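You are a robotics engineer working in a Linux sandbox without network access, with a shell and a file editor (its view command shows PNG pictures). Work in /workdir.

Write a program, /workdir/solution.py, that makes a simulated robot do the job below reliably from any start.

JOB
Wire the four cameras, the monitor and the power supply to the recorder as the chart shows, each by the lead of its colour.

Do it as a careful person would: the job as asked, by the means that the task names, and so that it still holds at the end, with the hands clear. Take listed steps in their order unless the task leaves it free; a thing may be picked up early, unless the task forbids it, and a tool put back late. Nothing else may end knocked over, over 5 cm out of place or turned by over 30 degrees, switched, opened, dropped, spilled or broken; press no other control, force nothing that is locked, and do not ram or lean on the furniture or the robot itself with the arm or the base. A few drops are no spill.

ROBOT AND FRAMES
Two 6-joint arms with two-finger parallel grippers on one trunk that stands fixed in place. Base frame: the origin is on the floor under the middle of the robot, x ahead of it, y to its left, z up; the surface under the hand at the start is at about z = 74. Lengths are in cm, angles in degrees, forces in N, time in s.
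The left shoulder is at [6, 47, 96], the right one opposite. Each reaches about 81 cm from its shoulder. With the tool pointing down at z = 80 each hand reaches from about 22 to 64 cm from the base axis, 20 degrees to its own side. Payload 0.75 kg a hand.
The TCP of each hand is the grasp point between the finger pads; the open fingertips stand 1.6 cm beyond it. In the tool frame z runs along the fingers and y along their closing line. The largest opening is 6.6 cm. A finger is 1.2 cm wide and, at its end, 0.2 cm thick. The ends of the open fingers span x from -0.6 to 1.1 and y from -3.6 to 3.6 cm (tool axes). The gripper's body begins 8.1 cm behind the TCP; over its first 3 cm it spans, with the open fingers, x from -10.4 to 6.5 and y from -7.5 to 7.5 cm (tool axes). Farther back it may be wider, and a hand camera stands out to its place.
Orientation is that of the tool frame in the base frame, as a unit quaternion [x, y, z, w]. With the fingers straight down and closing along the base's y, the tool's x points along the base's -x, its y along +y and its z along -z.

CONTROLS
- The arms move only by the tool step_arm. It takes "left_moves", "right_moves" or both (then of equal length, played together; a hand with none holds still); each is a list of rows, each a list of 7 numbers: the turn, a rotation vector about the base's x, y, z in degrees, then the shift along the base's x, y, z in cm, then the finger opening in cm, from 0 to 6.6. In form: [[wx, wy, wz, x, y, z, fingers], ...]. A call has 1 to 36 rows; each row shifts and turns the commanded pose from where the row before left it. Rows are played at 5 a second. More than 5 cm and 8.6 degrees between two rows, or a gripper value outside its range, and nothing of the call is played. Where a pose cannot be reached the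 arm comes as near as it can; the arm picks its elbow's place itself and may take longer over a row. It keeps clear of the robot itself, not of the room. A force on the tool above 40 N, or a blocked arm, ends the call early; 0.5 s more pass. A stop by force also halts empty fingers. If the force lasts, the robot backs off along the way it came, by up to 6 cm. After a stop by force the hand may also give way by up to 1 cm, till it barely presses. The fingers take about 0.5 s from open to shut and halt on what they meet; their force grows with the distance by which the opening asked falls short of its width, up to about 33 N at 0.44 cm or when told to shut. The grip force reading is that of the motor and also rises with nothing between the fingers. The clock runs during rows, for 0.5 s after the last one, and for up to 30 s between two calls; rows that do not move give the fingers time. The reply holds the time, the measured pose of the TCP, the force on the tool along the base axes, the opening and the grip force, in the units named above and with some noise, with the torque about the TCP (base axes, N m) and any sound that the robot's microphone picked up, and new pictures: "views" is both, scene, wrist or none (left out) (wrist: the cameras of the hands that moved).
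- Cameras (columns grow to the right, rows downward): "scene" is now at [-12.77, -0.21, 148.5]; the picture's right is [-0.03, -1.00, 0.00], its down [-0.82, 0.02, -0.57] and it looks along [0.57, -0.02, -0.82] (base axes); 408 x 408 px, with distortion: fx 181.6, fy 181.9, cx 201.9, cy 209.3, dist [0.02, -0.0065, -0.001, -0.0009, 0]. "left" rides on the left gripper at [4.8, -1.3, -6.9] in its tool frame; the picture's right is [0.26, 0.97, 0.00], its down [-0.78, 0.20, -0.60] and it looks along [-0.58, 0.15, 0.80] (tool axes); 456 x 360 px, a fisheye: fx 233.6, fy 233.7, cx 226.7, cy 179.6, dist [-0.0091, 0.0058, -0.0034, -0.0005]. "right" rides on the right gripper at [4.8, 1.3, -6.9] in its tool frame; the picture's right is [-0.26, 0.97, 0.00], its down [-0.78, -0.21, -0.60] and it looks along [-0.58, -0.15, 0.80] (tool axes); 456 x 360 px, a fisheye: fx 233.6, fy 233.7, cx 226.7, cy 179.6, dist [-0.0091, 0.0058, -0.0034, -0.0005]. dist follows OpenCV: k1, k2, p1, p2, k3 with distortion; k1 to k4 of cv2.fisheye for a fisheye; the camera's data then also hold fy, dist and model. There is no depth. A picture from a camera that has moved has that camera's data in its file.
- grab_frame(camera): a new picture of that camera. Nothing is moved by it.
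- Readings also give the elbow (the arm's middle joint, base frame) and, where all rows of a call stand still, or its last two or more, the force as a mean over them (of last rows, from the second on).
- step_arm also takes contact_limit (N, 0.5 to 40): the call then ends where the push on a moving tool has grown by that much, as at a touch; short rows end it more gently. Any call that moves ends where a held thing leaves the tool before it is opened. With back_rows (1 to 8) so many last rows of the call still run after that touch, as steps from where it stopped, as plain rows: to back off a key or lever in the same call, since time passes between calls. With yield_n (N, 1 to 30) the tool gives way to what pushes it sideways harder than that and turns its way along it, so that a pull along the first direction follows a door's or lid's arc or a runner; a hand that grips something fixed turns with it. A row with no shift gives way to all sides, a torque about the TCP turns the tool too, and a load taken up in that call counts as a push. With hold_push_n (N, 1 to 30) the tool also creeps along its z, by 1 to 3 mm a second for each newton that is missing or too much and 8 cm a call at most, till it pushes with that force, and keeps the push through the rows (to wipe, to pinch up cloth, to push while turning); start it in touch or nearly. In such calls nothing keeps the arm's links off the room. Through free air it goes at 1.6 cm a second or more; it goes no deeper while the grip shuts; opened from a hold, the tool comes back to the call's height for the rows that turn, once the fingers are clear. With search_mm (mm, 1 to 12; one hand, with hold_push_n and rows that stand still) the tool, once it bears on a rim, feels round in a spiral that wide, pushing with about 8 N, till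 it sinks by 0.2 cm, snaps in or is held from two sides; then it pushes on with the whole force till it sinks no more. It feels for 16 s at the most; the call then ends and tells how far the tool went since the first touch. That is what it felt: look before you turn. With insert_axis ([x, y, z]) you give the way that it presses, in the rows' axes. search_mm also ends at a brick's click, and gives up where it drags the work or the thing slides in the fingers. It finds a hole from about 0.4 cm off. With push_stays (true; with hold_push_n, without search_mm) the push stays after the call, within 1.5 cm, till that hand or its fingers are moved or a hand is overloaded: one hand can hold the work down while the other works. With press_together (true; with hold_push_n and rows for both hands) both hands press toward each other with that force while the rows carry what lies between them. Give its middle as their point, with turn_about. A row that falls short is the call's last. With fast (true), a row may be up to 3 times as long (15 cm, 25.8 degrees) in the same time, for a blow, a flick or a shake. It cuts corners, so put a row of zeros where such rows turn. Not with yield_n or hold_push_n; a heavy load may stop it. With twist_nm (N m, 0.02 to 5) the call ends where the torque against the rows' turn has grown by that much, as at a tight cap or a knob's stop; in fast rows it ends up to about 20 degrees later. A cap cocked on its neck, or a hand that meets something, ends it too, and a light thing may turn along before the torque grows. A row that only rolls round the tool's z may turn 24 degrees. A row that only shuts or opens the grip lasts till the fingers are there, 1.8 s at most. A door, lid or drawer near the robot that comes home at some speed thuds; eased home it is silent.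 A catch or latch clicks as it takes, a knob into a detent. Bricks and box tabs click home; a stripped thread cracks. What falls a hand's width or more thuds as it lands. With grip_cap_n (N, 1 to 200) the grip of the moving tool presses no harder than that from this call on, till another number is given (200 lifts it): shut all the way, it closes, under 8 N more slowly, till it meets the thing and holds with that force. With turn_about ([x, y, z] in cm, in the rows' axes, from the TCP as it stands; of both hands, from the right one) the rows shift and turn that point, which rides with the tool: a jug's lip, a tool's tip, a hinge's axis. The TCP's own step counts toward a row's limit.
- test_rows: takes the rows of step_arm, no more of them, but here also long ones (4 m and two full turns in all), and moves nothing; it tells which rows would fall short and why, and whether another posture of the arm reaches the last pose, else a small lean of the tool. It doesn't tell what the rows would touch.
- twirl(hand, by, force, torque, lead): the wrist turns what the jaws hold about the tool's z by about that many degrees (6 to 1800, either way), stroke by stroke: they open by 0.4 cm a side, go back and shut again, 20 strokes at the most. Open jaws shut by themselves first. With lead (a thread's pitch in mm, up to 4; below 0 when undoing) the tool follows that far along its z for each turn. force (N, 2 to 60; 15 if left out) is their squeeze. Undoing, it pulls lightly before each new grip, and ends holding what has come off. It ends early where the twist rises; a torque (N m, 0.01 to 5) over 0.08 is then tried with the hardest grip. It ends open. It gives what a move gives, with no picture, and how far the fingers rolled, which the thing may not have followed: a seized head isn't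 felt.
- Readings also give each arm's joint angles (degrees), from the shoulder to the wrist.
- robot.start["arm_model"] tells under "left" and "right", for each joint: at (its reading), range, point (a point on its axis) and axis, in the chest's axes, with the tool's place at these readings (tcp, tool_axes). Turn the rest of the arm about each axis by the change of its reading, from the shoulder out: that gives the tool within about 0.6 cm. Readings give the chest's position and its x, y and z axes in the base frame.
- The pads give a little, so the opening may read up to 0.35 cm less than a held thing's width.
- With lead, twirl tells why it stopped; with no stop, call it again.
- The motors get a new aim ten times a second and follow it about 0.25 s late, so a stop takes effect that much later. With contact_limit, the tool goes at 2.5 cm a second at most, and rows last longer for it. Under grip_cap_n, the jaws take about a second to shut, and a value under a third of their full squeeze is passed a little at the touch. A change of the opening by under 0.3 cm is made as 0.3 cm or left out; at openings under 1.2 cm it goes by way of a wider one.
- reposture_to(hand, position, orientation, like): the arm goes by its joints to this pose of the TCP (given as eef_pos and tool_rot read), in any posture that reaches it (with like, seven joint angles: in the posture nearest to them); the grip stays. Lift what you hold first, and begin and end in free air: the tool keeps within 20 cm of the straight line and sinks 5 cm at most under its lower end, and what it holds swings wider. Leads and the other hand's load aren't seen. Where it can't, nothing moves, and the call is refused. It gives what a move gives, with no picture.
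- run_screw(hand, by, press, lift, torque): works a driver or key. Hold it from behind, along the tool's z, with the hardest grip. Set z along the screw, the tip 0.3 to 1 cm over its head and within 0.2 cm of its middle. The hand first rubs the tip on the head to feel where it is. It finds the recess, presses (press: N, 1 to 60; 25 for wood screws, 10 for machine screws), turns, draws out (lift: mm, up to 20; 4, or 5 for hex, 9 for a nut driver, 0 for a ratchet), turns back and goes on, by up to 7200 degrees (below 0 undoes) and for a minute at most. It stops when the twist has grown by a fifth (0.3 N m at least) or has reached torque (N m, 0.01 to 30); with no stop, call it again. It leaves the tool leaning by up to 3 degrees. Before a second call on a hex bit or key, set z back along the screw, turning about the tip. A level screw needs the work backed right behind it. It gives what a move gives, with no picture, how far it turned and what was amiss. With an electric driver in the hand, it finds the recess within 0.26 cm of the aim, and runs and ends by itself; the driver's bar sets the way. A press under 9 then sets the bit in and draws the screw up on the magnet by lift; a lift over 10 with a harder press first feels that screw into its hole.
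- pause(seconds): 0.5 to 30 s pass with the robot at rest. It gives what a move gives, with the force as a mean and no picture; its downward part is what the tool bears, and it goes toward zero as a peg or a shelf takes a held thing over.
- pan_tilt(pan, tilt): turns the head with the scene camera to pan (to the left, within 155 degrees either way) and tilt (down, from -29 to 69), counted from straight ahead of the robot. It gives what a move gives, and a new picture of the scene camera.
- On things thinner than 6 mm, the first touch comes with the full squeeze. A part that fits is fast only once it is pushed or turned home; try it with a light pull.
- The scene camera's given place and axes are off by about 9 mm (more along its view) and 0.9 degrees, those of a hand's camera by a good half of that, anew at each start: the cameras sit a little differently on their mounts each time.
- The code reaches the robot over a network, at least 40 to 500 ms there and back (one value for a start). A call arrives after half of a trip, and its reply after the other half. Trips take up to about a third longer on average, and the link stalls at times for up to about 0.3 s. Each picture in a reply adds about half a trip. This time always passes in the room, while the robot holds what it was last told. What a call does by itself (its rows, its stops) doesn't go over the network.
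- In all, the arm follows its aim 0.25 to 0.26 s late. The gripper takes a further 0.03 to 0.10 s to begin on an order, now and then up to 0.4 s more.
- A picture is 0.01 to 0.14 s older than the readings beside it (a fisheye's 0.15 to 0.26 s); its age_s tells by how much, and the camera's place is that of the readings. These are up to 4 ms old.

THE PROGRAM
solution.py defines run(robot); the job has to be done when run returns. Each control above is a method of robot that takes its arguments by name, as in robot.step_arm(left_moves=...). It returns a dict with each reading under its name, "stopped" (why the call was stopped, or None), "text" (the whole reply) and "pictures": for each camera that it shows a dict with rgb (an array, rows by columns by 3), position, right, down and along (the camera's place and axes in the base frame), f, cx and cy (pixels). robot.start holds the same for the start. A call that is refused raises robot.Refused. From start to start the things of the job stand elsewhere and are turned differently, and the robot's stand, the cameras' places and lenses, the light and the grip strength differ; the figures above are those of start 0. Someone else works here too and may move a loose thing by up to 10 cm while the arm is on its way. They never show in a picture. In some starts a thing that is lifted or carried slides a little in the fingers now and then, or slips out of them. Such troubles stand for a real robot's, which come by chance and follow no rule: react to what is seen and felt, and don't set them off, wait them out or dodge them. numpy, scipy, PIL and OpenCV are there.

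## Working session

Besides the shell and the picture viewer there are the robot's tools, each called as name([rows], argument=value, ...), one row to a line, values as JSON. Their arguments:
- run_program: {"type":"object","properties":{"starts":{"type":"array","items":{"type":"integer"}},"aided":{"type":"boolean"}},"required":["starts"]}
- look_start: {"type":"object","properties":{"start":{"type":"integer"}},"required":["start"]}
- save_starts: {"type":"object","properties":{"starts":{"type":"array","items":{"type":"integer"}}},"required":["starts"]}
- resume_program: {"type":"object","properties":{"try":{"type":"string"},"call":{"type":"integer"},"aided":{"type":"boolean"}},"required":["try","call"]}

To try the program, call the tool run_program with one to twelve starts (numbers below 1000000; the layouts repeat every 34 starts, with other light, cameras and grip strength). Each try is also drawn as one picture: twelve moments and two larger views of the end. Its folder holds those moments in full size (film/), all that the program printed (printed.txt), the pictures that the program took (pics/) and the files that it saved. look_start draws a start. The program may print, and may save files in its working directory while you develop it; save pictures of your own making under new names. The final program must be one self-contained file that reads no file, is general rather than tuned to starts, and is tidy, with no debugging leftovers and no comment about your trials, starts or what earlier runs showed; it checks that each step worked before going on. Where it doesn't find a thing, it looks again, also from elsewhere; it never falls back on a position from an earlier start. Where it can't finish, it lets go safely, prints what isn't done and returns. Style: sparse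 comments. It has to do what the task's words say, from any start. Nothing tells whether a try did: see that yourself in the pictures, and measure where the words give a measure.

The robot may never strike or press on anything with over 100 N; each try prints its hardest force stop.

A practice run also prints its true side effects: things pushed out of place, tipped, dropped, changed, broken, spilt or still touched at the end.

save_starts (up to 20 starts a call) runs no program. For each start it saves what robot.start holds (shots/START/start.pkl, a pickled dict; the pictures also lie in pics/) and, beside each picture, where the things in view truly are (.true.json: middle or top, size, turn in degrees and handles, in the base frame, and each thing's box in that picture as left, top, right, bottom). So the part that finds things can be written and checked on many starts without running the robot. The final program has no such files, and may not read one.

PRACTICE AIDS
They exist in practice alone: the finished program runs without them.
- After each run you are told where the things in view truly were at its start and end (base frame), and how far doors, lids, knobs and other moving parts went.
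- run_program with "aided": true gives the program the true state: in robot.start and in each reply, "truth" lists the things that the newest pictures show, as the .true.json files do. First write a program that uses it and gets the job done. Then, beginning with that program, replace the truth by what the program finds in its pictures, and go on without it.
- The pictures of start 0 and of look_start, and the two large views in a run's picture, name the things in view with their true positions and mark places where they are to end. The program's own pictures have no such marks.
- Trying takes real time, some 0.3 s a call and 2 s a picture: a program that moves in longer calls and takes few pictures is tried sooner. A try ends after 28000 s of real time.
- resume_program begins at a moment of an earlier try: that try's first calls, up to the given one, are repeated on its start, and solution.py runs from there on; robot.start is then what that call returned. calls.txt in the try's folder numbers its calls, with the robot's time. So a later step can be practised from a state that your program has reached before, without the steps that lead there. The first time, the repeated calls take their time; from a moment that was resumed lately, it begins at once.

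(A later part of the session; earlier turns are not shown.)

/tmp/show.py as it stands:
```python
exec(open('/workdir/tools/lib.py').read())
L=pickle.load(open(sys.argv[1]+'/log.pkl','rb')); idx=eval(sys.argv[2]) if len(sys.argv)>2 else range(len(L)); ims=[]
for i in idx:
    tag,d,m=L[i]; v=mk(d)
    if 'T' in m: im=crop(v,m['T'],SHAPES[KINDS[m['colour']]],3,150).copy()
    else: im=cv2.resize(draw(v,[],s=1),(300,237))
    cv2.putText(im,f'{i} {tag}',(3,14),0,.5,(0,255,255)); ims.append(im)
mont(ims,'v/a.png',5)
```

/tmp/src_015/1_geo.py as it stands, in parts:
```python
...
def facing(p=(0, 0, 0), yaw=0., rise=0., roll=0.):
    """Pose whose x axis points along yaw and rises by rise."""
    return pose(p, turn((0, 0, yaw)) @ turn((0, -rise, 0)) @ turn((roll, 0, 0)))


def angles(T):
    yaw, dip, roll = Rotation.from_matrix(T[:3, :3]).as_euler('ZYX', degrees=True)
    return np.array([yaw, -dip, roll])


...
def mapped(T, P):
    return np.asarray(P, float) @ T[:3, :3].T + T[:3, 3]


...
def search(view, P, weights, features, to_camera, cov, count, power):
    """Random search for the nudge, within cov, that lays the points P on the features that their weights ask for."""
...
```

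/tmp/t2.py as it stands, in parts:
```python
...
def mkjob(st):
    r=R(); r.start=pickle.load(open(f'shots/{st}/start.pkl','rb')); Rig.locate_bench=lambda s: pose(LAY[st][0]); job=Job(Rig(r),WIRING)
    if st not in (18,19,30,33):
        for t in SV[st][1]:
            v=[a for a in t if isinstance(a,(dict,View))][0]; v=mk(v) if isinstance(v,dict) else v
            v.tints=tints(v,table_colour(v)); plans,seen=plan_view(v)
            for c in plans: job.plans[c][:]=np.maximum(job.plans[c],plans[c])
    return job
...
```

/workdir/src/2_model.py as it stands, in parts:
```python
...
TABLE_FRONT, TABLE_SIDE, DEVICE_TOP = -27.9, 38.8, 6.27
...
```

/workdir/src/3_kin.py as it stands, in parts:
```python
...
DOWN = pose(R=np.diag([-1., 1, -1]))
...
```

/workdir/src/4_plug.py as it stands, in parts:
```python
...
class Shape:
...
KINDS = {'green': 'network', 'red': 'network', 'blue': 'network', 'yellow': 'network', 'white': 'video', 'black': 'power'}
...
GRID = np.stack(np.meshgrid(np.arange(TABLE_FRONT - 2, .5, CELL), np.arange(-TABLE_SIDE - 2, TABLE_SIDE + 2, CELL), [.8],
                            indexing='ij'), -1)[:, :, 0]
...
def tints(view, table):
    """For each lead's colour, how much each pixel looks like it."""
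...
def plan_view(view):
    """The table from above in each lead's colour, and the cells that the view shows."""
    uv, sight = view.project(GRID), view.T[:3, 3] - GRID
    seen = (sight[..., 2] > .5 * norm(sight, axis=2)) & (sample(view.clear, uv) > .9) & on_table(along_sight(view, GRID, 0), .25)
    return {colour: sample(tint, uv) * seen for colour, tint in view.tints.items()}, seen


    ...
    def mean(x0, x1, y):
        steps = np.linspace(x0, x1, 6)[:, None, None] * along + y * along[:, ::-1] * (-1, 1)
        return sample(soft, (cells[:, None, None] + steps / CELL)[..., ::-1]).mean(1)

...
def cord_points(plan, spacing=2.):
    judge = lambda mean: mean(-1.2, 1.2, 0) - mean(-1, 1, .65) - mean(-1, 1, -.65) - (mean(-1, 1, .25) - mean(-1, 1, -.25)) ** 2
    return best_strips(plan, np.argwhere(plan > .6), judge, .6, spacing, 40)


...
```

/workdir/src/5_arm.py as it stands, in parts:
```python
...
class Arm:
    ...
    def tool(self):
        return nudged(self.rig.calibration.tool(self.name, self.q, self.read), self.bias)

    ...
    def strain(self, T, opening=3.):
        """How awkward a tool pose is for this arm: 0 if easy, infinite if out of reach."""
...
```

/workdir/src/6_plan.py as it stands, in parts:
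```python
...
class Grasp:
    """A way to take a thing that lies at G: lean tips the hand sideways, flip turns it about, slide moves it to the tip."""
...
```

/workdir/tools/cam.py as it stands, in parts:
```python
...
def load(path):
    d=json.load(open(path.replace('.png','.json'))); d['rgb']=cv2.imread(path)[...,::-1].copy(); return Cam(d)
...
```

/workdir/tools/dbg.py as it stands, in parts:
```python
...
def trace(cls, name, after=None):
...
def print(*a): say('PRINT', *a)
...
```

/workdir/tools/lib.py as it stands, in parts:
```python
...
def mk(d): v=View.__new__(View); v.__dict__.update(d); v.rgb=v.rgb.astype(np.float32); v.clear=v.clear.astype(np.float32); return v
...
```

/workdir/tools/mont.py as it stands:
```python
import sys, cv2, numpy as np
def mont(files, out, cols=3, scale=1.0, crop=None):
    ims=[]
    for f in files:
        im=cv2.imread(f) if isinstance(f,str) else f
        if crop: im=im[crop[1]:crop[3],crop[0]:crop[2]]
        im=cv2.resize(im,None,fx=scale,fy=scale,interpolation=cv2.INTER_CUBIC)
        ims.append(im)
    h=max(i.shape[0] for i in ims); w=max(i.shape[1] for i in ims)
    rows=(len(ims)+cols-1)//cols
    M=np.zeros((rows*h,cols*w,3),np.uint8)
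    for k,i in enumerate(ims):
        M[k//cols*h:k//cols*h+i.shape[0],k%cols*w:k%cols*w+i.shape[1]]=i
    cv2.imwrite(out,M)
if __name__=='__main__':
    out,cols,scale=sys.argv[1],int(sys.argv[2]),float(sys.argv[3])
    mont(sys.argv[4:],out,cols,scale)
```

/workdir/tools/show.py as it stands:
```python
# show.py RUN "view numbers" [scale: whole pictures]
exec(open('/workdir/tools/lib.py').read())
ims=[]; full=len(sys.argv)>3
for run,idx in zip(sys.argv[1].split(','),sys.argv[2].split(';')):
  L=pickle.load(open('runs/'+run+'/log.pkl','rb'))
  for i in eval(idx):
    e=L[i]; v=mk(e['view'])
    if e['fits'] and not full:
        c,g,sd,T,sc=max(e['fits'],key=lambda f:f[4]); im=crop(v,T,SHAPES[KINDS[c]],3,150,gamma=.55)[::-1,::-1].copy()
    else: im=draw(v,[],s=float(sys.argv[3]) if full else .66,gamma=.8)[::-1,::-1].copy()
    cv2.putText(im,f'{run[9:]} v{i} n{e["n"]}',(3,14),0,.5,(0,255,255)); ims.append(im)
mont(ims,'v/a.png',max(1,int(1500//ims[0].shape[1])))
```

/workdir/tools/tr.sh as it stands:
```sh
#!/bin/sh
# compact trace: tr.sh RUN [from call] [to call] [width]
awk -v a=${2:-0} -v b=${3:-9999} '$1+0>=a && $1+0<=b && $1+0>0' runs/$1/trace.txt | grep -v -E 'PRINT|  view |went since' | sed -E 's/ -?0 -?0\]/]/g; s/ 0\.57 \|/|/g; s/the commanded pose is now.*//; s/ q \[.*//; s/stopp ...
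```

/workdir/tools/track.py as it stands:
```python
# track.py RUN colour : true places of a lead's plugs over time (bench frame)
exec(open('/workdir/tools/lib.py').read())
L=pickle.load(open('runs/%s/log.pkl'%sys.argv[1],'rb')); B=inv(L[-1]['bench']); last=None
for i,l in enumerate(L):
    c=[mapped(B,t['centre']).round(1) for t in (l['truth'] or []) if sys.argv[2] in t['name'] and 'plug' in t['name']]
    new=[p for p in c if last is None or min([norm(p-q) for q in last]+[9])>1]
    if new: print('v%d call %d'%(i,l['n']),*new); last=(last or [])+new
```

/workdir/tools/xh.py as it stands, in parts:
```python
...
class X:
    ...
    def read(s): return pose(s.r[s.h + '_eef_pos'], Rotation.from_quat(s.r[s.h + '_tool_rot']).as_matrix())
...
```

```bash
cd /workdir && tools/tr.sh 037_start31 1 482 200 | grep -E '!!|advance|shift \(|next_lead|take|lay \(|thud' | cut -c1-170 | head -90; python3 tools/track.py 037_start31 white
```

```text
 20 39 next_lead ((blue black yellow red white green)) -> (blue (CAM D CH 3))
 20 39 == advance blue CAM D 0
 34 70 take (<right p5 l-26 f0 s0.0 o1.5> [-1.25 -21.60 0.30 | 90] ) -> [-0.94 -21.53 0.30 | 90] width 0.38 tool [-0.71 -21.53 0.38 | 90]
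 38 78 shift (CAM D) -> None
 38 78 == advance blue CAM D 0
 48 105 take (<right p20 l0 f0 s0.0 o2.6> [-8.89 -26.30 0.60 | -90 -5 -2] ) -> [-8.90 -26.45 0.55 | -88 -9 -4] width 1.30 tool [-9.13 -26.41 0.59 | -89 -9 -0]
 59 127 == advance blue CH 3 0
 69 151 take (<left p20 l0 f0 s0.0 o2.6> [-7.30 9.93 0.56 | 59 -2 -9] ) -> [-7.34 9.95 0.51 | 59 -1 1] width 1.30 tool [-7.34 10.09 0.62 | 59]
 88 188 next_lead ((black yellow red white green)) -> (black (supply 48 V))
 88 188 == advance black supply 0
 96 203 take (<right p20 l0 f180 s-2.6 o2.0> [-8.61 -18.25 0.62 | -115 0 -2] ) -> [-8.60 -18.34 0.77 | -117 5 1] width 0.96 tool [-8.87 -18.16 0.63 | -117]
 96 203 !! shift (black [-8.61 -18.25 0.62 | -115 0 -2] supply) the grip on the black lead is 0.96 cm wide
 99 208 == advance black supply 1
109 231 take (<left p20 l0 f0 s0.0 o2.0> [-7.10 -13.65 0.30 | -110] ) -> [-6.64 -13.04 0.30 | -120] width 0.41 tool [-6.82 -13.21 0.37 | -121]
113 238 shift (supply) -> None
113 238 == advance black supply 0
124 261 take (<right p20 l0 f0 s0.0 o2.4> [-14.07 -26.73 0.65 | -96 -3 -1] ) -> [-13.83 -26.36 0.80 | -98 -2 -3] width 1.08 tool [-14.02 -26.41 0.72 | -98]
136 285 == advance black 48 V 0
146 304 take (<left p35 l0 f0 s0.0 o2.4> [-9.34 2.02 0.58 | 65 -1 1] ) -> [-9.41 1.84 0.64 | 66 -2 3] width 1.08 tool [-9.20 1.94 0.74 | 66]
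150 312 !! plug_in (held 1.08 48 V False) the black plug does not show clearly in the fingers
154 319 lay (held 1.08 48 V) -> None
154 319 == advance black 48 V 1
163 333 take (<left p28 l0 f0 s0.0 o2.4> [-10.09 -4.76 0.58 | 46 -3 -8] ) -> [-10.22 -4.97 0.66 | 46 -2 0] width 1.08 tool [-9.88 -5.11 1.03 | 46 0 -1]
198 400 !! plug_in (held 1.08 48 V False) the black plug sits badly in the fingers
202 408 lay (held 1.08 48 V) -> None
202 408 == advance black 48 V 2
214 426 take (<left p5 l0 f0 s-2.6 o2.0> [-10.35 -5.46 0.53 | 47 -4 -4] ) -> [-10.48 -5.59 0.75 | 47 -3 -12] width 0.53 tool [-10.65 -5.32| 47]
218 433 shift (48 V) -> None
218 433 == advance black 48 V 0
240 471 take (<left p20 l0 f0 s0.0 o2.4> [-11.06 1.39 0.53 | 72 -3 -3] ) -> [-11.04 1.52 0.51 | 73 -1 -19] width 1.08 tool [-11.35 1.63 0.70 | 72 0 1]
257 504 next_lead ((yellow red white green)) -> (yellow (CAM C CH 4))
257 504 == advance yellow CAM C 0
286 606 !! take (<left p5 l-26 f0 s-2.6 o2.0> [-16.20 2.43 0.42 | -106 -4 -55] ) the yellow plug is not where it seemed to be
288 613 == advance yellow CAM C 1
299 646 take (<right p20 l-33 f180 s-2.6 o2.0> [-25.09 -4.91 1.83 | -140 7 -81] ) -> [-26.04 -5.52 0.59 | -141 2 -2] width 0.34 tool [-25.74 -5.50 0.92 | -141]
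300 651 . heard: thud, thud 
303 656 shift (CAM C) -> None
303 656 == advance yellow CAM C 0
312 678 take (<right p5 l-19 f0 s-2.6 o2.0> [-11.17 -26.11 1.92 | -79 -3 -59] ) -> [-10.92 -26.97 0.45 | -74 -8 2] width 1.08 tool [-10.85 -27.04 0.46 | -74 -8 0]
312 678 !! shift (yellow [-11.17 -26.11 1.92 | -79 -3 -59] CAM C) the grip on the yellow lead is 1.08 cm wide
314 682 == advance yellow CAM C 1
324 704 take (<right p28 l0 f0 s0.0 o2.6> [-10.97 -26.49 0.51 | -77 -3 7] ) -> [-11.02 -26.12 1.05 | -76 -10 91] width 1.08 tool [-10.83 -26.14 0.89 | -76 -11 -0]
324 704 !! pick (yellow [-10.97 -26.49 0.51 | -77 -3 7] <right p28 l0 f0 s0.0 o2.6>) the grip on the yellow plug is 1.08 cm wide
326 708 == advance yellow CAM C 2
335 731 take (<right p20 l19 f0 s-2.6 o2.0> [-11.06 -26.15 1.27 | -76 -9 89] ) -> [-11.03 -25.67 1.36 | -76 -12 87] width 0.48 tool [-11.23 -25.89 1.00 | -76 -11 -0]
339 740 shift (CAM C) -> None
339 740 == advance yellow CAM C 0
346 756 !! take (<right p20 l-33 f180 s-2.6 o2.0> [-14.08 -26.42 1.80 | -72 2 -77] ) there is no room for the hand
348 763 == advance yellow CAM C 1
358 786 take (<right p35 l0 f0 s-0.3 o2.1> [-13.83 -26.68 0.53 | -71 2 8] ) -> [-13.86 -26.29 0.76 | -70 -1 -90] width 1.08 tool [-13.81 -26.55 0.63 | -70 1 -0]
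358 786 !! pick (yellow [-13.83 -26.68 0.53 | -71 2 8] <right p35 l0 f0 s-0.3 o2.1>) the grip on the yellow plug is 1.08 cm wide
360 790 == advance yellow CAM C 2
369 818 take (<right p5 l-26 f180 s-2.6 o2.0> [-14.12 -26.49 1.49 | -70 -4 -65] ) -> [-13.94 -26.62 0.55 | -69 -8 -6] width 0.55 tool [-13.79 -26.59 0.65 | -70 -9 -0]
373 827 shift (CAM C) -> None
373 827 == advance yellow CH 4 0
393 878 take (<left p28 l0 f0 s0.0 o2.1> [-10.91 16.60 0.44 | 72 0 6] ) -> [-10.82 16.07 0.75 | 71 -1 -1] width 1.30 tool [-10.65 15.74 0.60 | 70]
410 910 next_lead ((red white green)) -> (red (CAM A CH 2))
410 910 == advance red CAM A 0
420 933 take (<left p12 l0 f0 s-0.3 o2.6> [-12.41 18.61 0.74 | 75 0 1] ) -> [-12.32 18.53 0.56 | 75 -2 0] width 1.30 tool [-12.66 18.69 0.69 | 74]
433 958 == advance red CH 2 0
443 976 take (<left p20 l-12 f0 s-0.3 o2.1> [-22.36 -9.13 0.31 | -97 -4 -10] ) -> [-22.14 -8.89 0.71 | -97 -1 -0] width 1.30 tool [-22.18 -9.02 0.72 | -97]
461 1012 next_lead ((white green)) -> (white (monitor VIDEO))
461 1012 == advance white monitor 0
481 1047 !! shift (white None monitor) the white lead is not in sight
481 1047 == advance white monitor 1
v0 call 4 [-16.9  27.7   0.6] [-29.8 -13.3  -1.6]
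v79 call 305 [-48.9   4.9 -71.3] [-30.3  34.6 -73.3]
```

```bash
cd /workdir && tools/tr.sh 037_start31 1 22 200 | head -20; grep -E '  view' runs/037_start31/trace.txt | head -9 | cut -c1-120; python3 tools/show.py 037_start31 '[2,5,6,7]' 1.6
```

```text
 8 16 survey (-12 20) -> 
 15 29 survey (-12 -20) -> 
 17 32 survey (-17 -18) -> 
 20 39 survey (-17 18) -> 
 20 39 next_lead ((blue black yellow red white green)) -> (blue (CAM D CH 3))
 20 39 == advance blue CAM D 0
  4    9   view 0 left [-16.01 15.50 16.66 | 3 9 0] edges 138 bias [ 0.03  0.03 -0.01  0.03  0.06  0.04]
  6   12   view 1 left [-10.98 9.78 9.20 | -0 25 -0] edges 162 bias [-0.01 -0.03  0.04 -0.02  0.13 -0.03]
  8   16   view 2 left [-15.34 19.76 16.32 | 1 -10 1] edges 101 bias [-0.02  0.01 -0.09  0.06 -0.01  0.04]
 11   23   view 3 right [-18.05 -15.08 16.44 | 2 13 -0] edges 190 bias [ 0.   -0.02 -0.01  0.04 -0.06 -0.01]
 13   26   view 4 right [-11.14 -10.11 8.80 | 0 25 -1] edges 162 bias [-0.02 -0.03 -0.01 -0.01 -0.08 -0.08]
 15   29   view 5 right [-14.61 -19.77 16.14 | -1 -10 -1] edges 77 bias [ 0.03  0.03 -0.06 -0.02 -0.03  0.08]
 17   32   view 6 right [-20.05 -18.07 17.05 | 1 -10 0] edges 102 bias [ 0.03 -0.04 -0.05  0.09  0.01  0.13]
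 20   39   view 7 left [-20.19 18.20 16.84 | -0 -10 0] edges 132 bias [ 0.01 -0.01 -0.02  0.06  0.04  0.05]
 23   45   view 8 right [-10.19 -26.41 16.60 | -0 -10 -0] edges 113 bias [-0.03  0.   -0.06 -0.02 -0.17  0.02]
```

View /workdir/v/a.png

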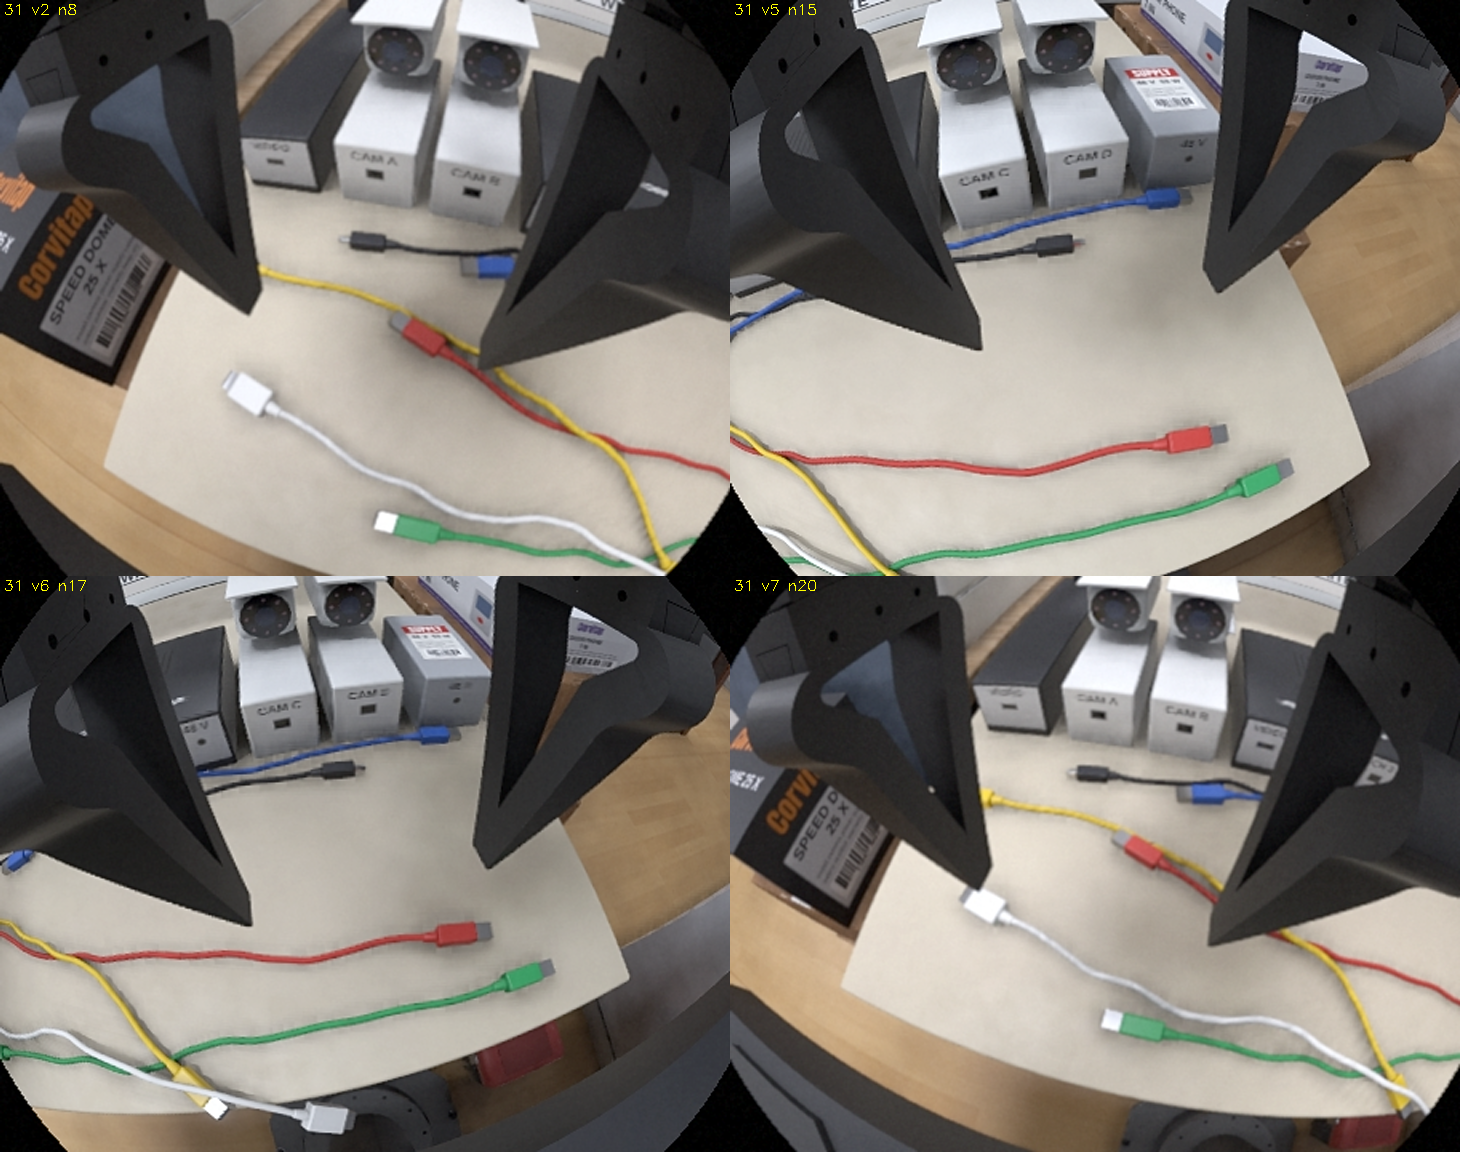

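```bash
cd /workdir && cat > /tmp/o.py <<'E'
exec(open('/workdir/tools/lib.py').read())
for run in sys.argv[1:]:
    L=pickle.load(open('runs/%s/log.pkl'%run,'rb')); P={c:np.zeros(GRID.shape[:2],np.float32) for c in KINDS}
    tr=open('runs/%s/trace.txt'%run).read().split('\n'); n=int([l for l in tr if 'next_lead' in l][0].split()[0])
    for l in L:
        if l['n']>n or abs(angles(l['view']['T']@inv(l['mount'])@DOWN)[1]+10)>4: continue
        v=mk(l['view']); v.tints=tints(v,v.table); plans,seen=plan_view(v)
        for c in P: P[c][seen]=plans[c][seen]
    out=[]
    for c in P:
        pts=[mapped(C,(w,0,0)) for C in cord_points(P[c],1) for w in (-1.2,1.2)]
        if pts:
            d=[min(p[0]-TABLE_FRONT,TABLE_SIDE-abs(p[1])) for p in pts]; k=np.argmin(d)
            if d[k]<4: out.append('%s %.1f at %s'%(c,d[k],pts[k][:2].round()))
    print(run,' | '.join(out))
    if run.endswith('31'): cv2.imwrite('v/b.png',cv2.resize((P['white']*255).astype(np.uint8)[::-1,::-1],None,fx=2,fy=2))
E
python3 /tmp/o.py $(cd runs; ls -d 037_*)
```

```text
037_start0 green 3.0 at [-25.  11.]
037_start10 green 2.3 at [-26.  10.]
037_start13 
037_start20 green 2.1 at [-26.  13.]
037_start21 green 3.0 at [-25.  -0.] | white 3.9 at [-24.  30.]
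037_start24 green 3.2 at [-25.  14.]
037_start27 
037_start3 green 1.8 at [-26.   5.]
037_start31 green 3.2 at [-25.  -1.] | yellow 1.6 at [-26.  -7.] | white 0.5 at [-27.  -9.]
037_start4 green 2.6 at [-25.   3.]
037_start6 green 2.6 at [-25.  17.]
037_start7 green 2.1 at [-26.   9.]
```

View /workdir/v/b.png

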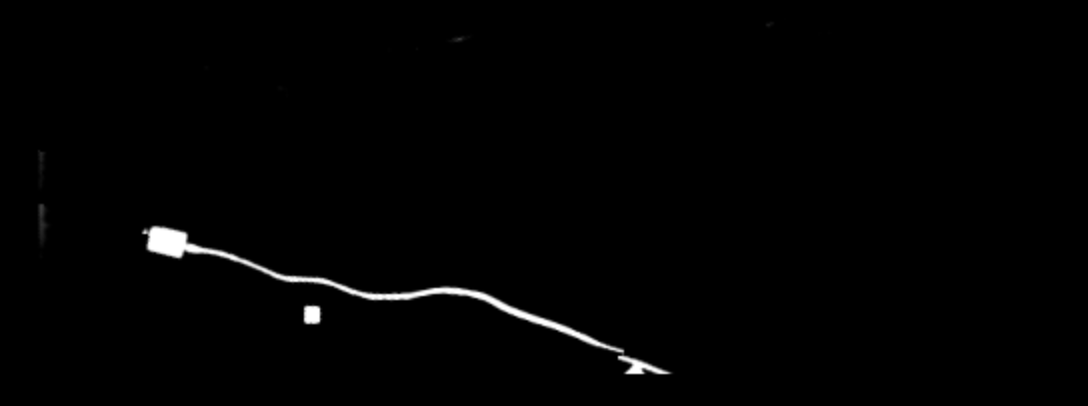

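```bash
cd /workdir && cat > /tmp/r.py <<'E'
import re,glob,sys
import numpy as np
w=lambda a:(a+90)%180-90
rows=[]
for f in sorted(glob.glob('runs/%s_start*/trace.txt'%sys.argv[1])):
    fits=[]
    for l in open(f):
        m=re.search(r'fit v(\d+) (\w+) \[(\S+) (\S+) (\S+) \| (\S+) (\S+) (\S+)\] score (\S+)',l)
        if m and 'shows' not in l: fits.append((int(m[1]),m[2],float(m[5]),w(float(m[8])),float(m[9])))
        m=re.search(r' take \(<(\w+) p(\S+) l(\S+) f(\S+) s(\S+) o\S+ \[\S+ \S+ (\S+) \| \S+ \S+ (\S+)\] \) -> \[\S+ \S+ (\S+) \| \S+ \S+ (\S+)\] width (\S+)',l)
        if m and m[6]!='0.30':
            v=fits[-1][0]; mid=max((x for x in fits if x[0]==v-1),key=lambda x:x[4],default=None)
            if mid: rows.append((f[9:-10],int(l.split()[0]),fits[-1][1],float(m[5]),float(m[3]),w(float(m[7])),float(m[6]),mid[3],mid[2],mid[4],w(float(m[9])),float(m[8]),fits[-1][4],float(m[10])))
n=0
for r in rows:
    rolls=np.array([r[5],r[7],r[10]])
    if r[2]!='black' and (abs(rolls).max()>17 or r[3]>-1 and r[13]<1.2): print('%s %d %s s%.1f lean %d far %d z%.1f | mid %d z%.1f (%.2f) | near %d z%.1f (%.2f) | w %.2f'%r)
    else: n+=1
print(n,'others')
for c in ('white','green','red','blue','yellow'):
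    R=np.array([(r[5],r[7],r[10]) for r in rows if r[2]==c and max(abs(r[5]),abs(r[7]),abs(r[10]))<25]); print(c,len(R),np.sqrt((R**2).mean(0)).round(1))
E
python3 /tmp/r.py 037
```

```text
start0 256 red s0.0 lean 0 far -7 z0.4 | mid -81 z0.8 (0.93) | near 87 z0.7 (0.95) | w 1.08
start0 268 red s-2.6 lean -12 far -86 z0.5 | mid -88 z0.7 (0.99) | near -90 z0.7 (1.00) | w 0.58
start0 281 red s0.0 lean 0 far -7 z0.4 | mid 85 z0.9 (0.96) | near 89 z0.9 (1.00) | w 1.08
start0 291 red s-2.6 lean 26 far -6 z0.5 | mid 13 z0.6 (0.99) | near -89 z0.9 (0.95) | w 0.50
start0 303 red s0.0 lean 0 far -8 z0.5 | mid 87 z0.8 (0.97) | near -90 z0.9 (1.00) | w 1.08
start0 314 red s-2.6 lean 19 far -8 z0.5 | mid 1 z0.2 (0.94) | near 88 z1.1 (0.95) | w 0.36
start0 327 red s-0.3 lean 0 far -9 z0.4 | mid 87 z0.7 (0.97) | near 88 z0.9 (0.97) | w 1.08
start0 338 red s-2.6 lean 26 far 71 z1.5 | mid -75 z2.8 (0.96) | near -81 z1.8 (0.94) | w 0.00
start0 366 red s0.0 lean 12 far 10 z0.6 | mid 80 z0.6 (0.96) | near 84 z0.8 (0.89) | w 1.08
start0 378 red s-2.6 lean 19 far 87 z0.5 | mid 88 z0.5 (0.99) | near -87 z0.5 (0.97) | w 0.58
start0 392 red s0.0 lean 12 far 10 z0.5 | mid 86 z0.7 (0.98) | near 88 z0.9 (0.95) | w 1.08
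start0 404 red s-2.6 lean 12 far 10 z0.5 | mid 87 z0.7 (0.95) | near 86 z0.8 (0.96) | w 0.58
start0 419 red s0.2 lean 0 far 3 z0.6 | mid -58 z0.7 (0.84) | near -56 z0.8 (0.77) | w 1.12
start0 490 white s0.0 lean 6 far 9 z0.7 | mid -1 z0.8 (0.87) | near -1 z0.7 (0.76) | w 1.08
start0 698 red s0.0 lean 0 far 3 z0.4 | mid 86 z0.9 (0.96) | near 88 z1.0 (1.00) | w 1.08
start0 709 red s-2.6 lean 33 far -8 z0.4 | mid -4 z0.4 (0.95) | near -87 z0.7 (0.93) | w 0.65
start0 721 red s0.0 lean 0 far -8 z0.5 | mid 88 z0.9 (0.98) | near 89 z1.1 (0.98) | w 1.08
start0 732 red s-2.6 lean 19 far -8 z0.4 | mid -3 z0.6 (0.92) | near 89 z0.8 (0.95) | w 0.65
start0 744 red s-0.3 lean 0 far -8 z0.4 | mid -80 z0.8 (0.86) | near -80 z1.0 (0.93) | w 1.08
start0 768 red s-2.6 lean 19 far 74 z0.7 | mid -87 z0.7 (0.97) | near -84 z0.6 (0.95) | w 0.58
start10 119 yellow s-2.6 lean -26 far -58 z1.7 | mid -35 z2.8 (0.70) | near 4 z1.4 (0.98) | w 0.00
start10 131 yellow s0.0 lean 0 far 8 z0.5 | mid -87 z0.7 (0.94) | near -86 z0.7 (0.98) | w 1.08
start10 149 yellow s-2.6 lean -33 far -64 z1.8 | mid 73 z0.5 (0.88) | near -89 z0.7 (0.88) | w 0.59
start3 318 white s-2.6 lean -6 far -19 z0.4 | mid 9 z0.7 (0.86) | near 0 z2.8 (0.92) | w 0.00
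start31 299 yellow s-2.6 lean -33 far -81 z1.8 | mid -7 z0.6 (0.66) | near -2 z0.6 (0.64) | w 0.34
start31 312 yellow s-2.6 lean -19 far -59 z1.9 | mid 3 z0.4 (0.93) | near 2 z0.5 (0.98) | w 1.08
start31 324 yellow s0.0 lean 0 far 7 z0.5 | mid -1 z0.5 (0.90) | near -89 z1.1 (0.94) | w 1.08
start31 335 yellow s-2.6 lean 19 far 89 z1.3 | mid 86 z1.3 (1.00) | near 87 z1.4 (0.99) | w 0.48
start31 358 yellow s-0.3 lean 0 far 8 z0.5 | mid -88 z0.8 (0.96) | near -90 z0.8 (0.93) | w 1.08
start31 369 yellow s-2.6 lean -26 far -65 z1.5 | mid -90 z1.0 (0.86) | near -6 z0.6 (0.85) | w 0.55
start4 225 red s0.0 lean 0 far -8 z0.5 | mid 86 z0.7 (0.93) | near 89 z0.8 (0.98) | w 1.07
start4 236 red s-2.6 lean 33 far -9 z0.5 | mid -2 z0.5 (0.93) | near -83 z0.6 (0.96) | w 0.63
start6 85 yellow s0.0 lean 6 far 18 z0.4 | mid 9 z0.6 (0.78) | near -12 z0.8 (0.85) | w 1.66
start6 97 yellow s0.0 lean 6 far 18 z0.7 | mid 5 z0.6 (0.83) | near 5 z0.6 (0.84) | w 1.64
start6 117 yellow s-2.6 lean 19 far 83 z0.3 | mid -3 z0.9 (0.76) | near -6 z0.9 (0.71) | w 0.62
start6 727 white s-0.3 lean 19 far 19 z0.4 | mid 5 z0.4 (0.83) | near -1 z0.4 (0.91) | w 2.05
start7 244 yellow s0.0 lean 0 far 5 z3.0 | mid 14 z3.1 (0.89) | near 20 z3.0 (0.92) | w 1.28
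183 others
white 33 [10.9  4.7  3.4]
green 31 [7.2 2.7 2.4]
red 26 [5.4 2.3 2.6]
blue 26 [3.3 2.8 2.7]
yellow 37 [6.1 4.2 5.1]
```

```bash
cd /workdir && tools/tr.sh 037_start6 200 416 200 | grep -E '!!|advance|shift \(|next_lead|take|lay \(|thud|find' | cut -c1-170 | head -60; python3 tools/track.py 037_start6 black
```

```text
208 416 == advance black supply 0
231 456 find (black supply) -> None
241 472 take (<right p5 l0 f0 s0.0 o2.0> [-11.75 -34.05 0.30 | -70] ) -> [-11.72 -34.19 0.30 | -70] width 0.34 tool [-12.30 -34.21 0.47 | -69 -0 -1]
245 479 shift (black None supply) -> None
245 479 == advance black supply 0
264 508 find (black supply) -> None
274 524 take (<right p5 l0 f0 s0.0 o2.0> [-13.40 -35.10 0.30 | -80] ) -> [-13.27 -35.07 0.30 | -80] width 0.34 tool [-13.49 -35.17 0.47 | -80]
278 531 shift (black None supply) -> None
278 531 == advance black supply 0
297 562 find (black supply) -> None
305 575 take (<right p5 l0 f180 s0.0 o2.0> [-9.50 -35.25 0.30 | 110] ) -> [-9.62 -34.76 0.30 | 110] width 0.36 tool [-9.94 -35.00 0.40 | 110 -0 1]
309 582 shift (black None supply) -> None
309 582 == advance black supply 0
328 613 find (black supply) -> None
336 626 take (<right p5 l0 f0 s0.0 o2.0> [-11.30 -32.10 0.30 | -60] ) -> [-11.38 -31.90 0.30 | -60] width 0.31 tool [-11.63 -32.17 0.39 | -60]
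340 633 shift (black None supply) -> None
340 633 == advance black supply 0
359 664 find (black supply) -> None
367 677 take (<right p5 l0 f0 s0.0 o2.0> [-13.10 -31.95 0.30 | -60] ) -> [-13.06 -31.78 0.30 | -60] width 0.34 tool [-13.30 -31.99 0.43 | -59]
371 684 shift (black None supply) -> None
371 684 == advance black supply 0
392 718 find (black supply) -> None
400 730 take (<right p5 l0 f0 s0.0 o2.0> [-14.00 -30.00 0.30 | -60] ) -> [-13.61 -29.97 0.30 | -60] width 0.26 tool [-13.77 -30.04 0.44 | -60]
404 737 shift (black None supply) -> None
404 737 == advance black supply 0
408 745 find (black supply) -> [-10.07 -38.27 0.75 | -62 -0 17]
415 760 take (<right p12 l6 f0 s-0.3 o2.4> [-10.07 -38.27 0.75 | -62 -0 17] ) -> [-10.17 -37.85 1.21 | -62 -5 11] width 1.09 tool [-10.00 -37.81 1.15 | -62 -5 0]
v0 call 4 [-10.   11.1   0.5] [ -7.3 -32.7   0.4]
v11 call 33 [-11.8  10.9   0.5]
v17 call 60 [-13.    9.8   0.5]
v33 call 123 [-8.5  2.2  0.4] [ -8.1 -41.   -0.6]
v41 call 160 [-11.3   2.7   0.4]
v51 call 198 [-8.7 -8.7  5.3]
v52 call 200 [-4.  -9.3  4. ]
v53 call 210 [-0.9 -9.   3.6]
v65 call 247 [-11.2 -42.6  -1.7]
v76 call 280 [ -5.8 -41.4  -0.9]
v98 call 342 [ -9.2 -41.9  -1.1]
v121 call 406 [ -9.2 -38.1   0.5]
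v125 call 417 [ -8.1 -32.4   4.9]
v126 call 419 [ -3.3 -32.2   3.9]
v127 call 434 [ -8.2 -32.2   6.5]
v128 call 440 [ -4.2 -36.1   0.4]
v135 call 467 [ -0.7 -32.1   3.5]
```

```bash
cd /workdir && cat > /tmp/l.py <<'E'
import pickle, numpy as np, re, sys
from scipy.spatial.transform import Rotation as R
for run in sys.argv[1:]:
  C=pickle.load(open('runs/%s/calls.pkl'%run,'rb')); T=open('runs/%s/trace.txt'%run).read().split('\n')
  for i,l in enumerate(T):
    m=re.search(r' take \(<(\w+) p(\S+) l(\S+) f(\S+) s-2.6 .*-> \[.*? \| (\S+) \S+ (\S+)\] width (\S+)',l)
    if m and abs((float(m[6])+90)%180-90)>50 and .25<float(m[7])<.9:
        n=int(l.split()[0]); h=m[1]; ln=lambda k: np.degrees(np.arcsin(R.from_quat(C[k][2][h+'_tool_rot']).as_matrix()[2,1]))
        nxt=[x for x in T[i:] if ' take (' in x and ' 0.30 |' not in x][1]
        print(run,n,h,'p',m[2],'f',m[4],'yaw',m[5],'w',m[7],'lean %.0f -> %.0f'%(ln(n),ln(n+2)),'| next',re.sub(r'.*-> ','',nxt)[:50])
E
python3 /tmp/l.py 037_start0 037_start4 037_start10 037_start31 033_start4
cat > /tmp/f.py <<'E'
import sys; sys.argv=['x']; exec(open('/tmp/t2.py').read().split("if __name__")[0])
for st in (0,6):
  job=mkjob(st); arm=job.rig.arms[0]
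  for y in (-10,5,22):
    print('start',st,'left arm, y',y)
    for flip in (0,180):
      for yaw in (-110,-80,-50,0,50,80,110):
        print('  f%3d yaw %4d'%(flip,yaw),' '.join('%4.1f'%min(9.9,min(arm.strain(Grasp(arm,p,l,flip,-2.6,.55).tool(facing((-12,y,.57),yaw))) for p in (5,))) for l in (-45,-33,-20,0,20,33,45)))
E
python3 /tmp/f.py
```

```text
037_start0 268 left p 5 f 0 yaw 71 w 0.58 lean -15 -> 20 | next [-13.35 21.75 0.90 | 69 -2 89] width 1.08 tool [-1
037_start0 291 left p 5 f 0 yaw 72 w 0.50 lean 23 -> -20 | next [-10.48 23.55 0.90 | 66 -2 90] width 1.08 tool [-1
037_start0 314 left p 5 f 0 yaw 67 w 0.36 lean 18 -> -24 | next [-9.00 25.97 0.86 | 67 -2 88] width 1.08 tool [-9.
037_start0 378 right p 5 f 0 yaw -62 w 0.58 lean 17 -> -24 | next [-10.55 -19.78 0.86 | -64 -1 88] width 1.08 tool [
037_start0 404 right p 5 f 0 yaw -66 w 0.58 lean 8 -> -41 | next [-18.15 -26.52 0.76 | -99 2 -56] width 1.12 tool [
037_start0 709 left p 5 f 0 yaw 95 w 0.65 lean 29 -> -17 | next [-11.66 24.65 1.05 | 84 -4 89] width 1.08 tool [-1
037_start0 732 left p 5 f 0 yaw 84 w 0.65 lean 16 -> -25 | next [-8.85 24.86 1.04 | 76 -5 -80] width 1.08 tool [-8
start 0 left arm, y -10
  f  0 yaw -110  9.9  9.9  9.9  9.9  9.9  9.9  9.9
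  f  0 yaw  -80  9.9  9.9  9.9  9.9  9.9  9.9  9.9
  f  0 yaw  -50  9.9  9.9  9.9  9.9  9.9  9.9  9.9
  f  0 yaw    0  9.9  9.9  9.9  9.9  9.9  9.9  9.9
  f  0 yaw   50  9.9  9.9  9.9  9.9  9.9  9.9  9.9
  f  0 yaw   80  9.9  9.9  9.9  9.9  9.9  9.9  9.9
  f  0 yaw  110  9.9  9.9  9.9  9.9  9.9  9.9  9.9
  f180 yaw -110  9.9  9.9  9.9  9.9  9.9  9.9  9.9
  f180 yaw  -80  9.9  9.9  9.9  9.9  9.9  9.9  9.9
  f180 yaw  -50  9.9  9.9  9.9  9.9  9.9  9.9  9.9
  f180 yaw    0  9.9  9.9  9.9  9.9  9.9  9.9  9.9
  f180 yaw   50  9.9  9.9  9.9  9.9  9.9  9.9  9.9
  f180 yaw   80  9.9  9.9  9.9  9.9  9.9  9.9  9.9
  f180 yaw  110  9.9  9.9  9.9  9.9  9.9  9.9  9.9
start 0 left arm, y 5
  f  0 yaw -110  9.9  9.9  9.9  1.7  0.0  0.3  0.0
  f  0 yaw  -80  9.9  9.9  9.9  1.2  0.3  0.2  0.3
  f  0 yaw  -50  1.8  1.3  1.0  1.0  1.7  9.9  9.9
  f  0 yaw    0  0.4  0.7  0.0  1.8  9.9  9.9  9.9
  f  0 yaw   50  9.9  0.0  0.6  9.9  9.9  9.9  9.9
  f  0 yaw   80  9.9  9.9  2.2  9.9  9.9  9.9  9.9
  f  0 yaw  110  9.9  9.9  9.9  9.9  9.9  9.9  9.9
  f180 yaw -110  9.9  9.9  9.9  2.6  0.3  9.9  9.9
  f180 yaw  -80  9.9  9.9  9.9  2.4  9.9  9.9  9.9
  f180 yaw  -50  9.9  9.9  9.9  9.9  9.9  9.9  9.9
  f180 yaw    0  9.9  9.9  0.3  2.6  9.9  9.9  9.9
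  f180 yaw   50  9.9  1.5  0.3  9.9  9.9  9.9  9.9
  f180 yaw   80  0.3  0.5  1.2  9.9  9.9  9.9  9.9
  f180 yaw  110  9.9  9.9  9.9  9.9  9.9  9.9  9.9
start 0 left arm, y 22
  f  0 yaw -110  9.9  1.5  0.1  0.0  1.8  9.9  0.0
  f  0 yaw  -80  1.1  0.0  0.0  0.0  0.0  0.0  0.0
  f  0 yaw  -50  0.0  0.0  0.0  0.0  0.0  0.0  0.0
  f  0 yaw    0  0.0  0.3  0.7  0.0  0.0  0.4  1.8
  f  0 yaw   50  9.9  9.9  0.9  0.0  0.6  9.9  9.9
  f  0 yaw   80  9.9  9.9  0.6  0.0  0.8  9.9  9.9
  f  0 yaw  110  9.9  9.9  9.9  0.3  0.4  1.5  9.9
  f180 yaw -110  9.9  1.9  0.2  0.0  0.2  9.9  9.9
  f180 yaw  -80  1.8  0.5  0.0  0.0  9.9  9.9  9.9
  f180 yaw  -50  0.0  0.0  0.0  9.9  0.3  0.0  0.0
  f180 yaw    0  9.9  9.9  9.9  0.0  0.0  1.0  9.9
  f180 yaw   50  9.9  9.9  1.6  0.0  0.5  9.9  9.9
  f180 yaw   80  0.0  0.9  0.5  0.0  0.3  1.9  9.9
  f180 yaw  110  0.0  0.0  0.0  0.0  0.0  0.6  1.7
start 6 left arm, y -10
  f  0 yaw -110  9.9  9.9  9.9  9.9  2.3  1.3  0.9
  f  0 yaw  -80  9.9  9.9  9.9  9.9  9.9  9.9  9.9
  f  0 yaw  -50  9.9  9.9  9.9  9.9  9.9  9.9  9.9
  f  0 yaw    0  1.8  0.8  2.1  9.9  9.9  9.9  9.9
  f  0 yaw   50  9.9  9.9  9.9  9.9  9.9  9.9  9.9
  f  0 yaw   80  9.9  9.9  9.9  9.9  9.9  9.9  9.9
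  f  0 yaw  110  9.9  9.9  9.9  9.9  9.9  9.9  9.9
  f180 yaw -110  9.9  9.9  9.9  9.9  9.9  2.3  9.9
  f180 yaw  -80  9.9  9.9  9.9  9.9  9.9  9.9  9.9
  f180 yaw  -50  9.9  9.9  9.9  9.9  9.9  9.9  9.9
  f180 yaw    0  9.9  1.3  9.9  9.9  9.9  9.9  9.9
  f180 yaw   50  1.6  1.8  9.9  9.9  9.9  9.9  9.9
  f180 yaw   80  9.9  9.9  9.9  9.9  9.9  9.9  9.9
  f180 yaw  110  9.9  9.9  9.9  9.9  9.9  9.9  9.9
start 6 left arm, y 5
  f  0 yaw -110  9.9  9.9  1.6  0.0  0.0  0.8  0.0
  f  0 yaw  -80  9.9  1.1  0.2  0.0  0.0  0.0  0.1
  f  0 yaw  -50  0.0  0.0  0.0  0.0  0.0  0.2  1.0
  f  0 yaw    0  0.0  1.7  0.2  0.0  2.0  9.9  9.9
  f  0 yaw   50  9.9  9.9  0.0  0.6  9.9  9.9  9.9
  f  0 yaw   80  9.9  9.9  0.9  1.3  9.9  9.9  9.9
  f  0 yaw  110  2.0  1.6  9.9  9.9  9.9  9.9  9.9
  f180 yaw -110  9.9  9.9  2.3  0.2  0.1  9.9  9.9
  f180 yaw  -80  9.9  2.1  1.0  0.4  9.9  9.9  9.9
  f180 yaw  -50  0.5  0.0  1.0  9.9  0.4  1.1  2.0
  f180 yaw    0  9.9  9.9  0.0  0.2  9.9  9.9  9.9
  f180 yaw   50  0.8  9.9  0.0  0.4  9.9  9.9  9.9
  f180 yaw   80  0.4  0.0  0.0  0.4  9.9  9.9  9.9
  f180 yaw  110  0.9  0.5  0.3  0.5  1.3  2.2  9.9
start 6 left arm, y 22
  f  0 yaw -110  0.7  0.0  0.0  0.0  9.9  1.1  0.0
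  f  0 yaw  -80  0.0  0.0  0.0  0.0  0.9  0.0  0.1
  f  0 yaw  -50  0.0  0.0  0.0  0.0  0.0  0.0  0.0
  f  0 yaw    0  0.0  0.1  1.8  0.0  0.0  0.0  0.0
  f  0 yaw   50  9.9  9.9  2.0  0.0  0.0  0.1  1.5
  f  0 yaw   80  9.9  9.9  9.9  0.0  0.0  0.1  1.4
  f  0 yaw  110  0.0  9.9  9.9  0.3  0.0  0.0  0.2
  f180 yaw -110  0.9  0.0  0.0  0.0  9.9  9.9  9.9
  f180 yaw  -80  0.0  0.0  0.0  0.0  9.9  9.9  9.9
  f180 yaw  -50  0.0  0.0  0.0  9.9  0.0  0.0  0.0
  f180 yaw    0  9.9  9.9  9.9  0.0  0.0  0.0  0.2
  f180 yaw   50  9.9  9.9  9.9  0.0  0.0  0.0  1.4
  f180 yaw   80  0.4  0.6  1.6  0.0  0.0  0.0  0.9
  f180 yaw  110  0.0  0.0  0.0  0.0  0.0  0.0  0.0Traceback (most recent call last):
  File "/tmp/l.py", line 9, in <module>
    nxt=[x for x in T[i:] if ' take (' in x and ' 0.30 |' not in x][1]
        ~~~~~~~~~~~~~~~~~~~~~~~~~~~~~~~~~~~~~~~~~~~~~~~~~~~~~~~~~~~^^^
IndexError: list index out of range
```

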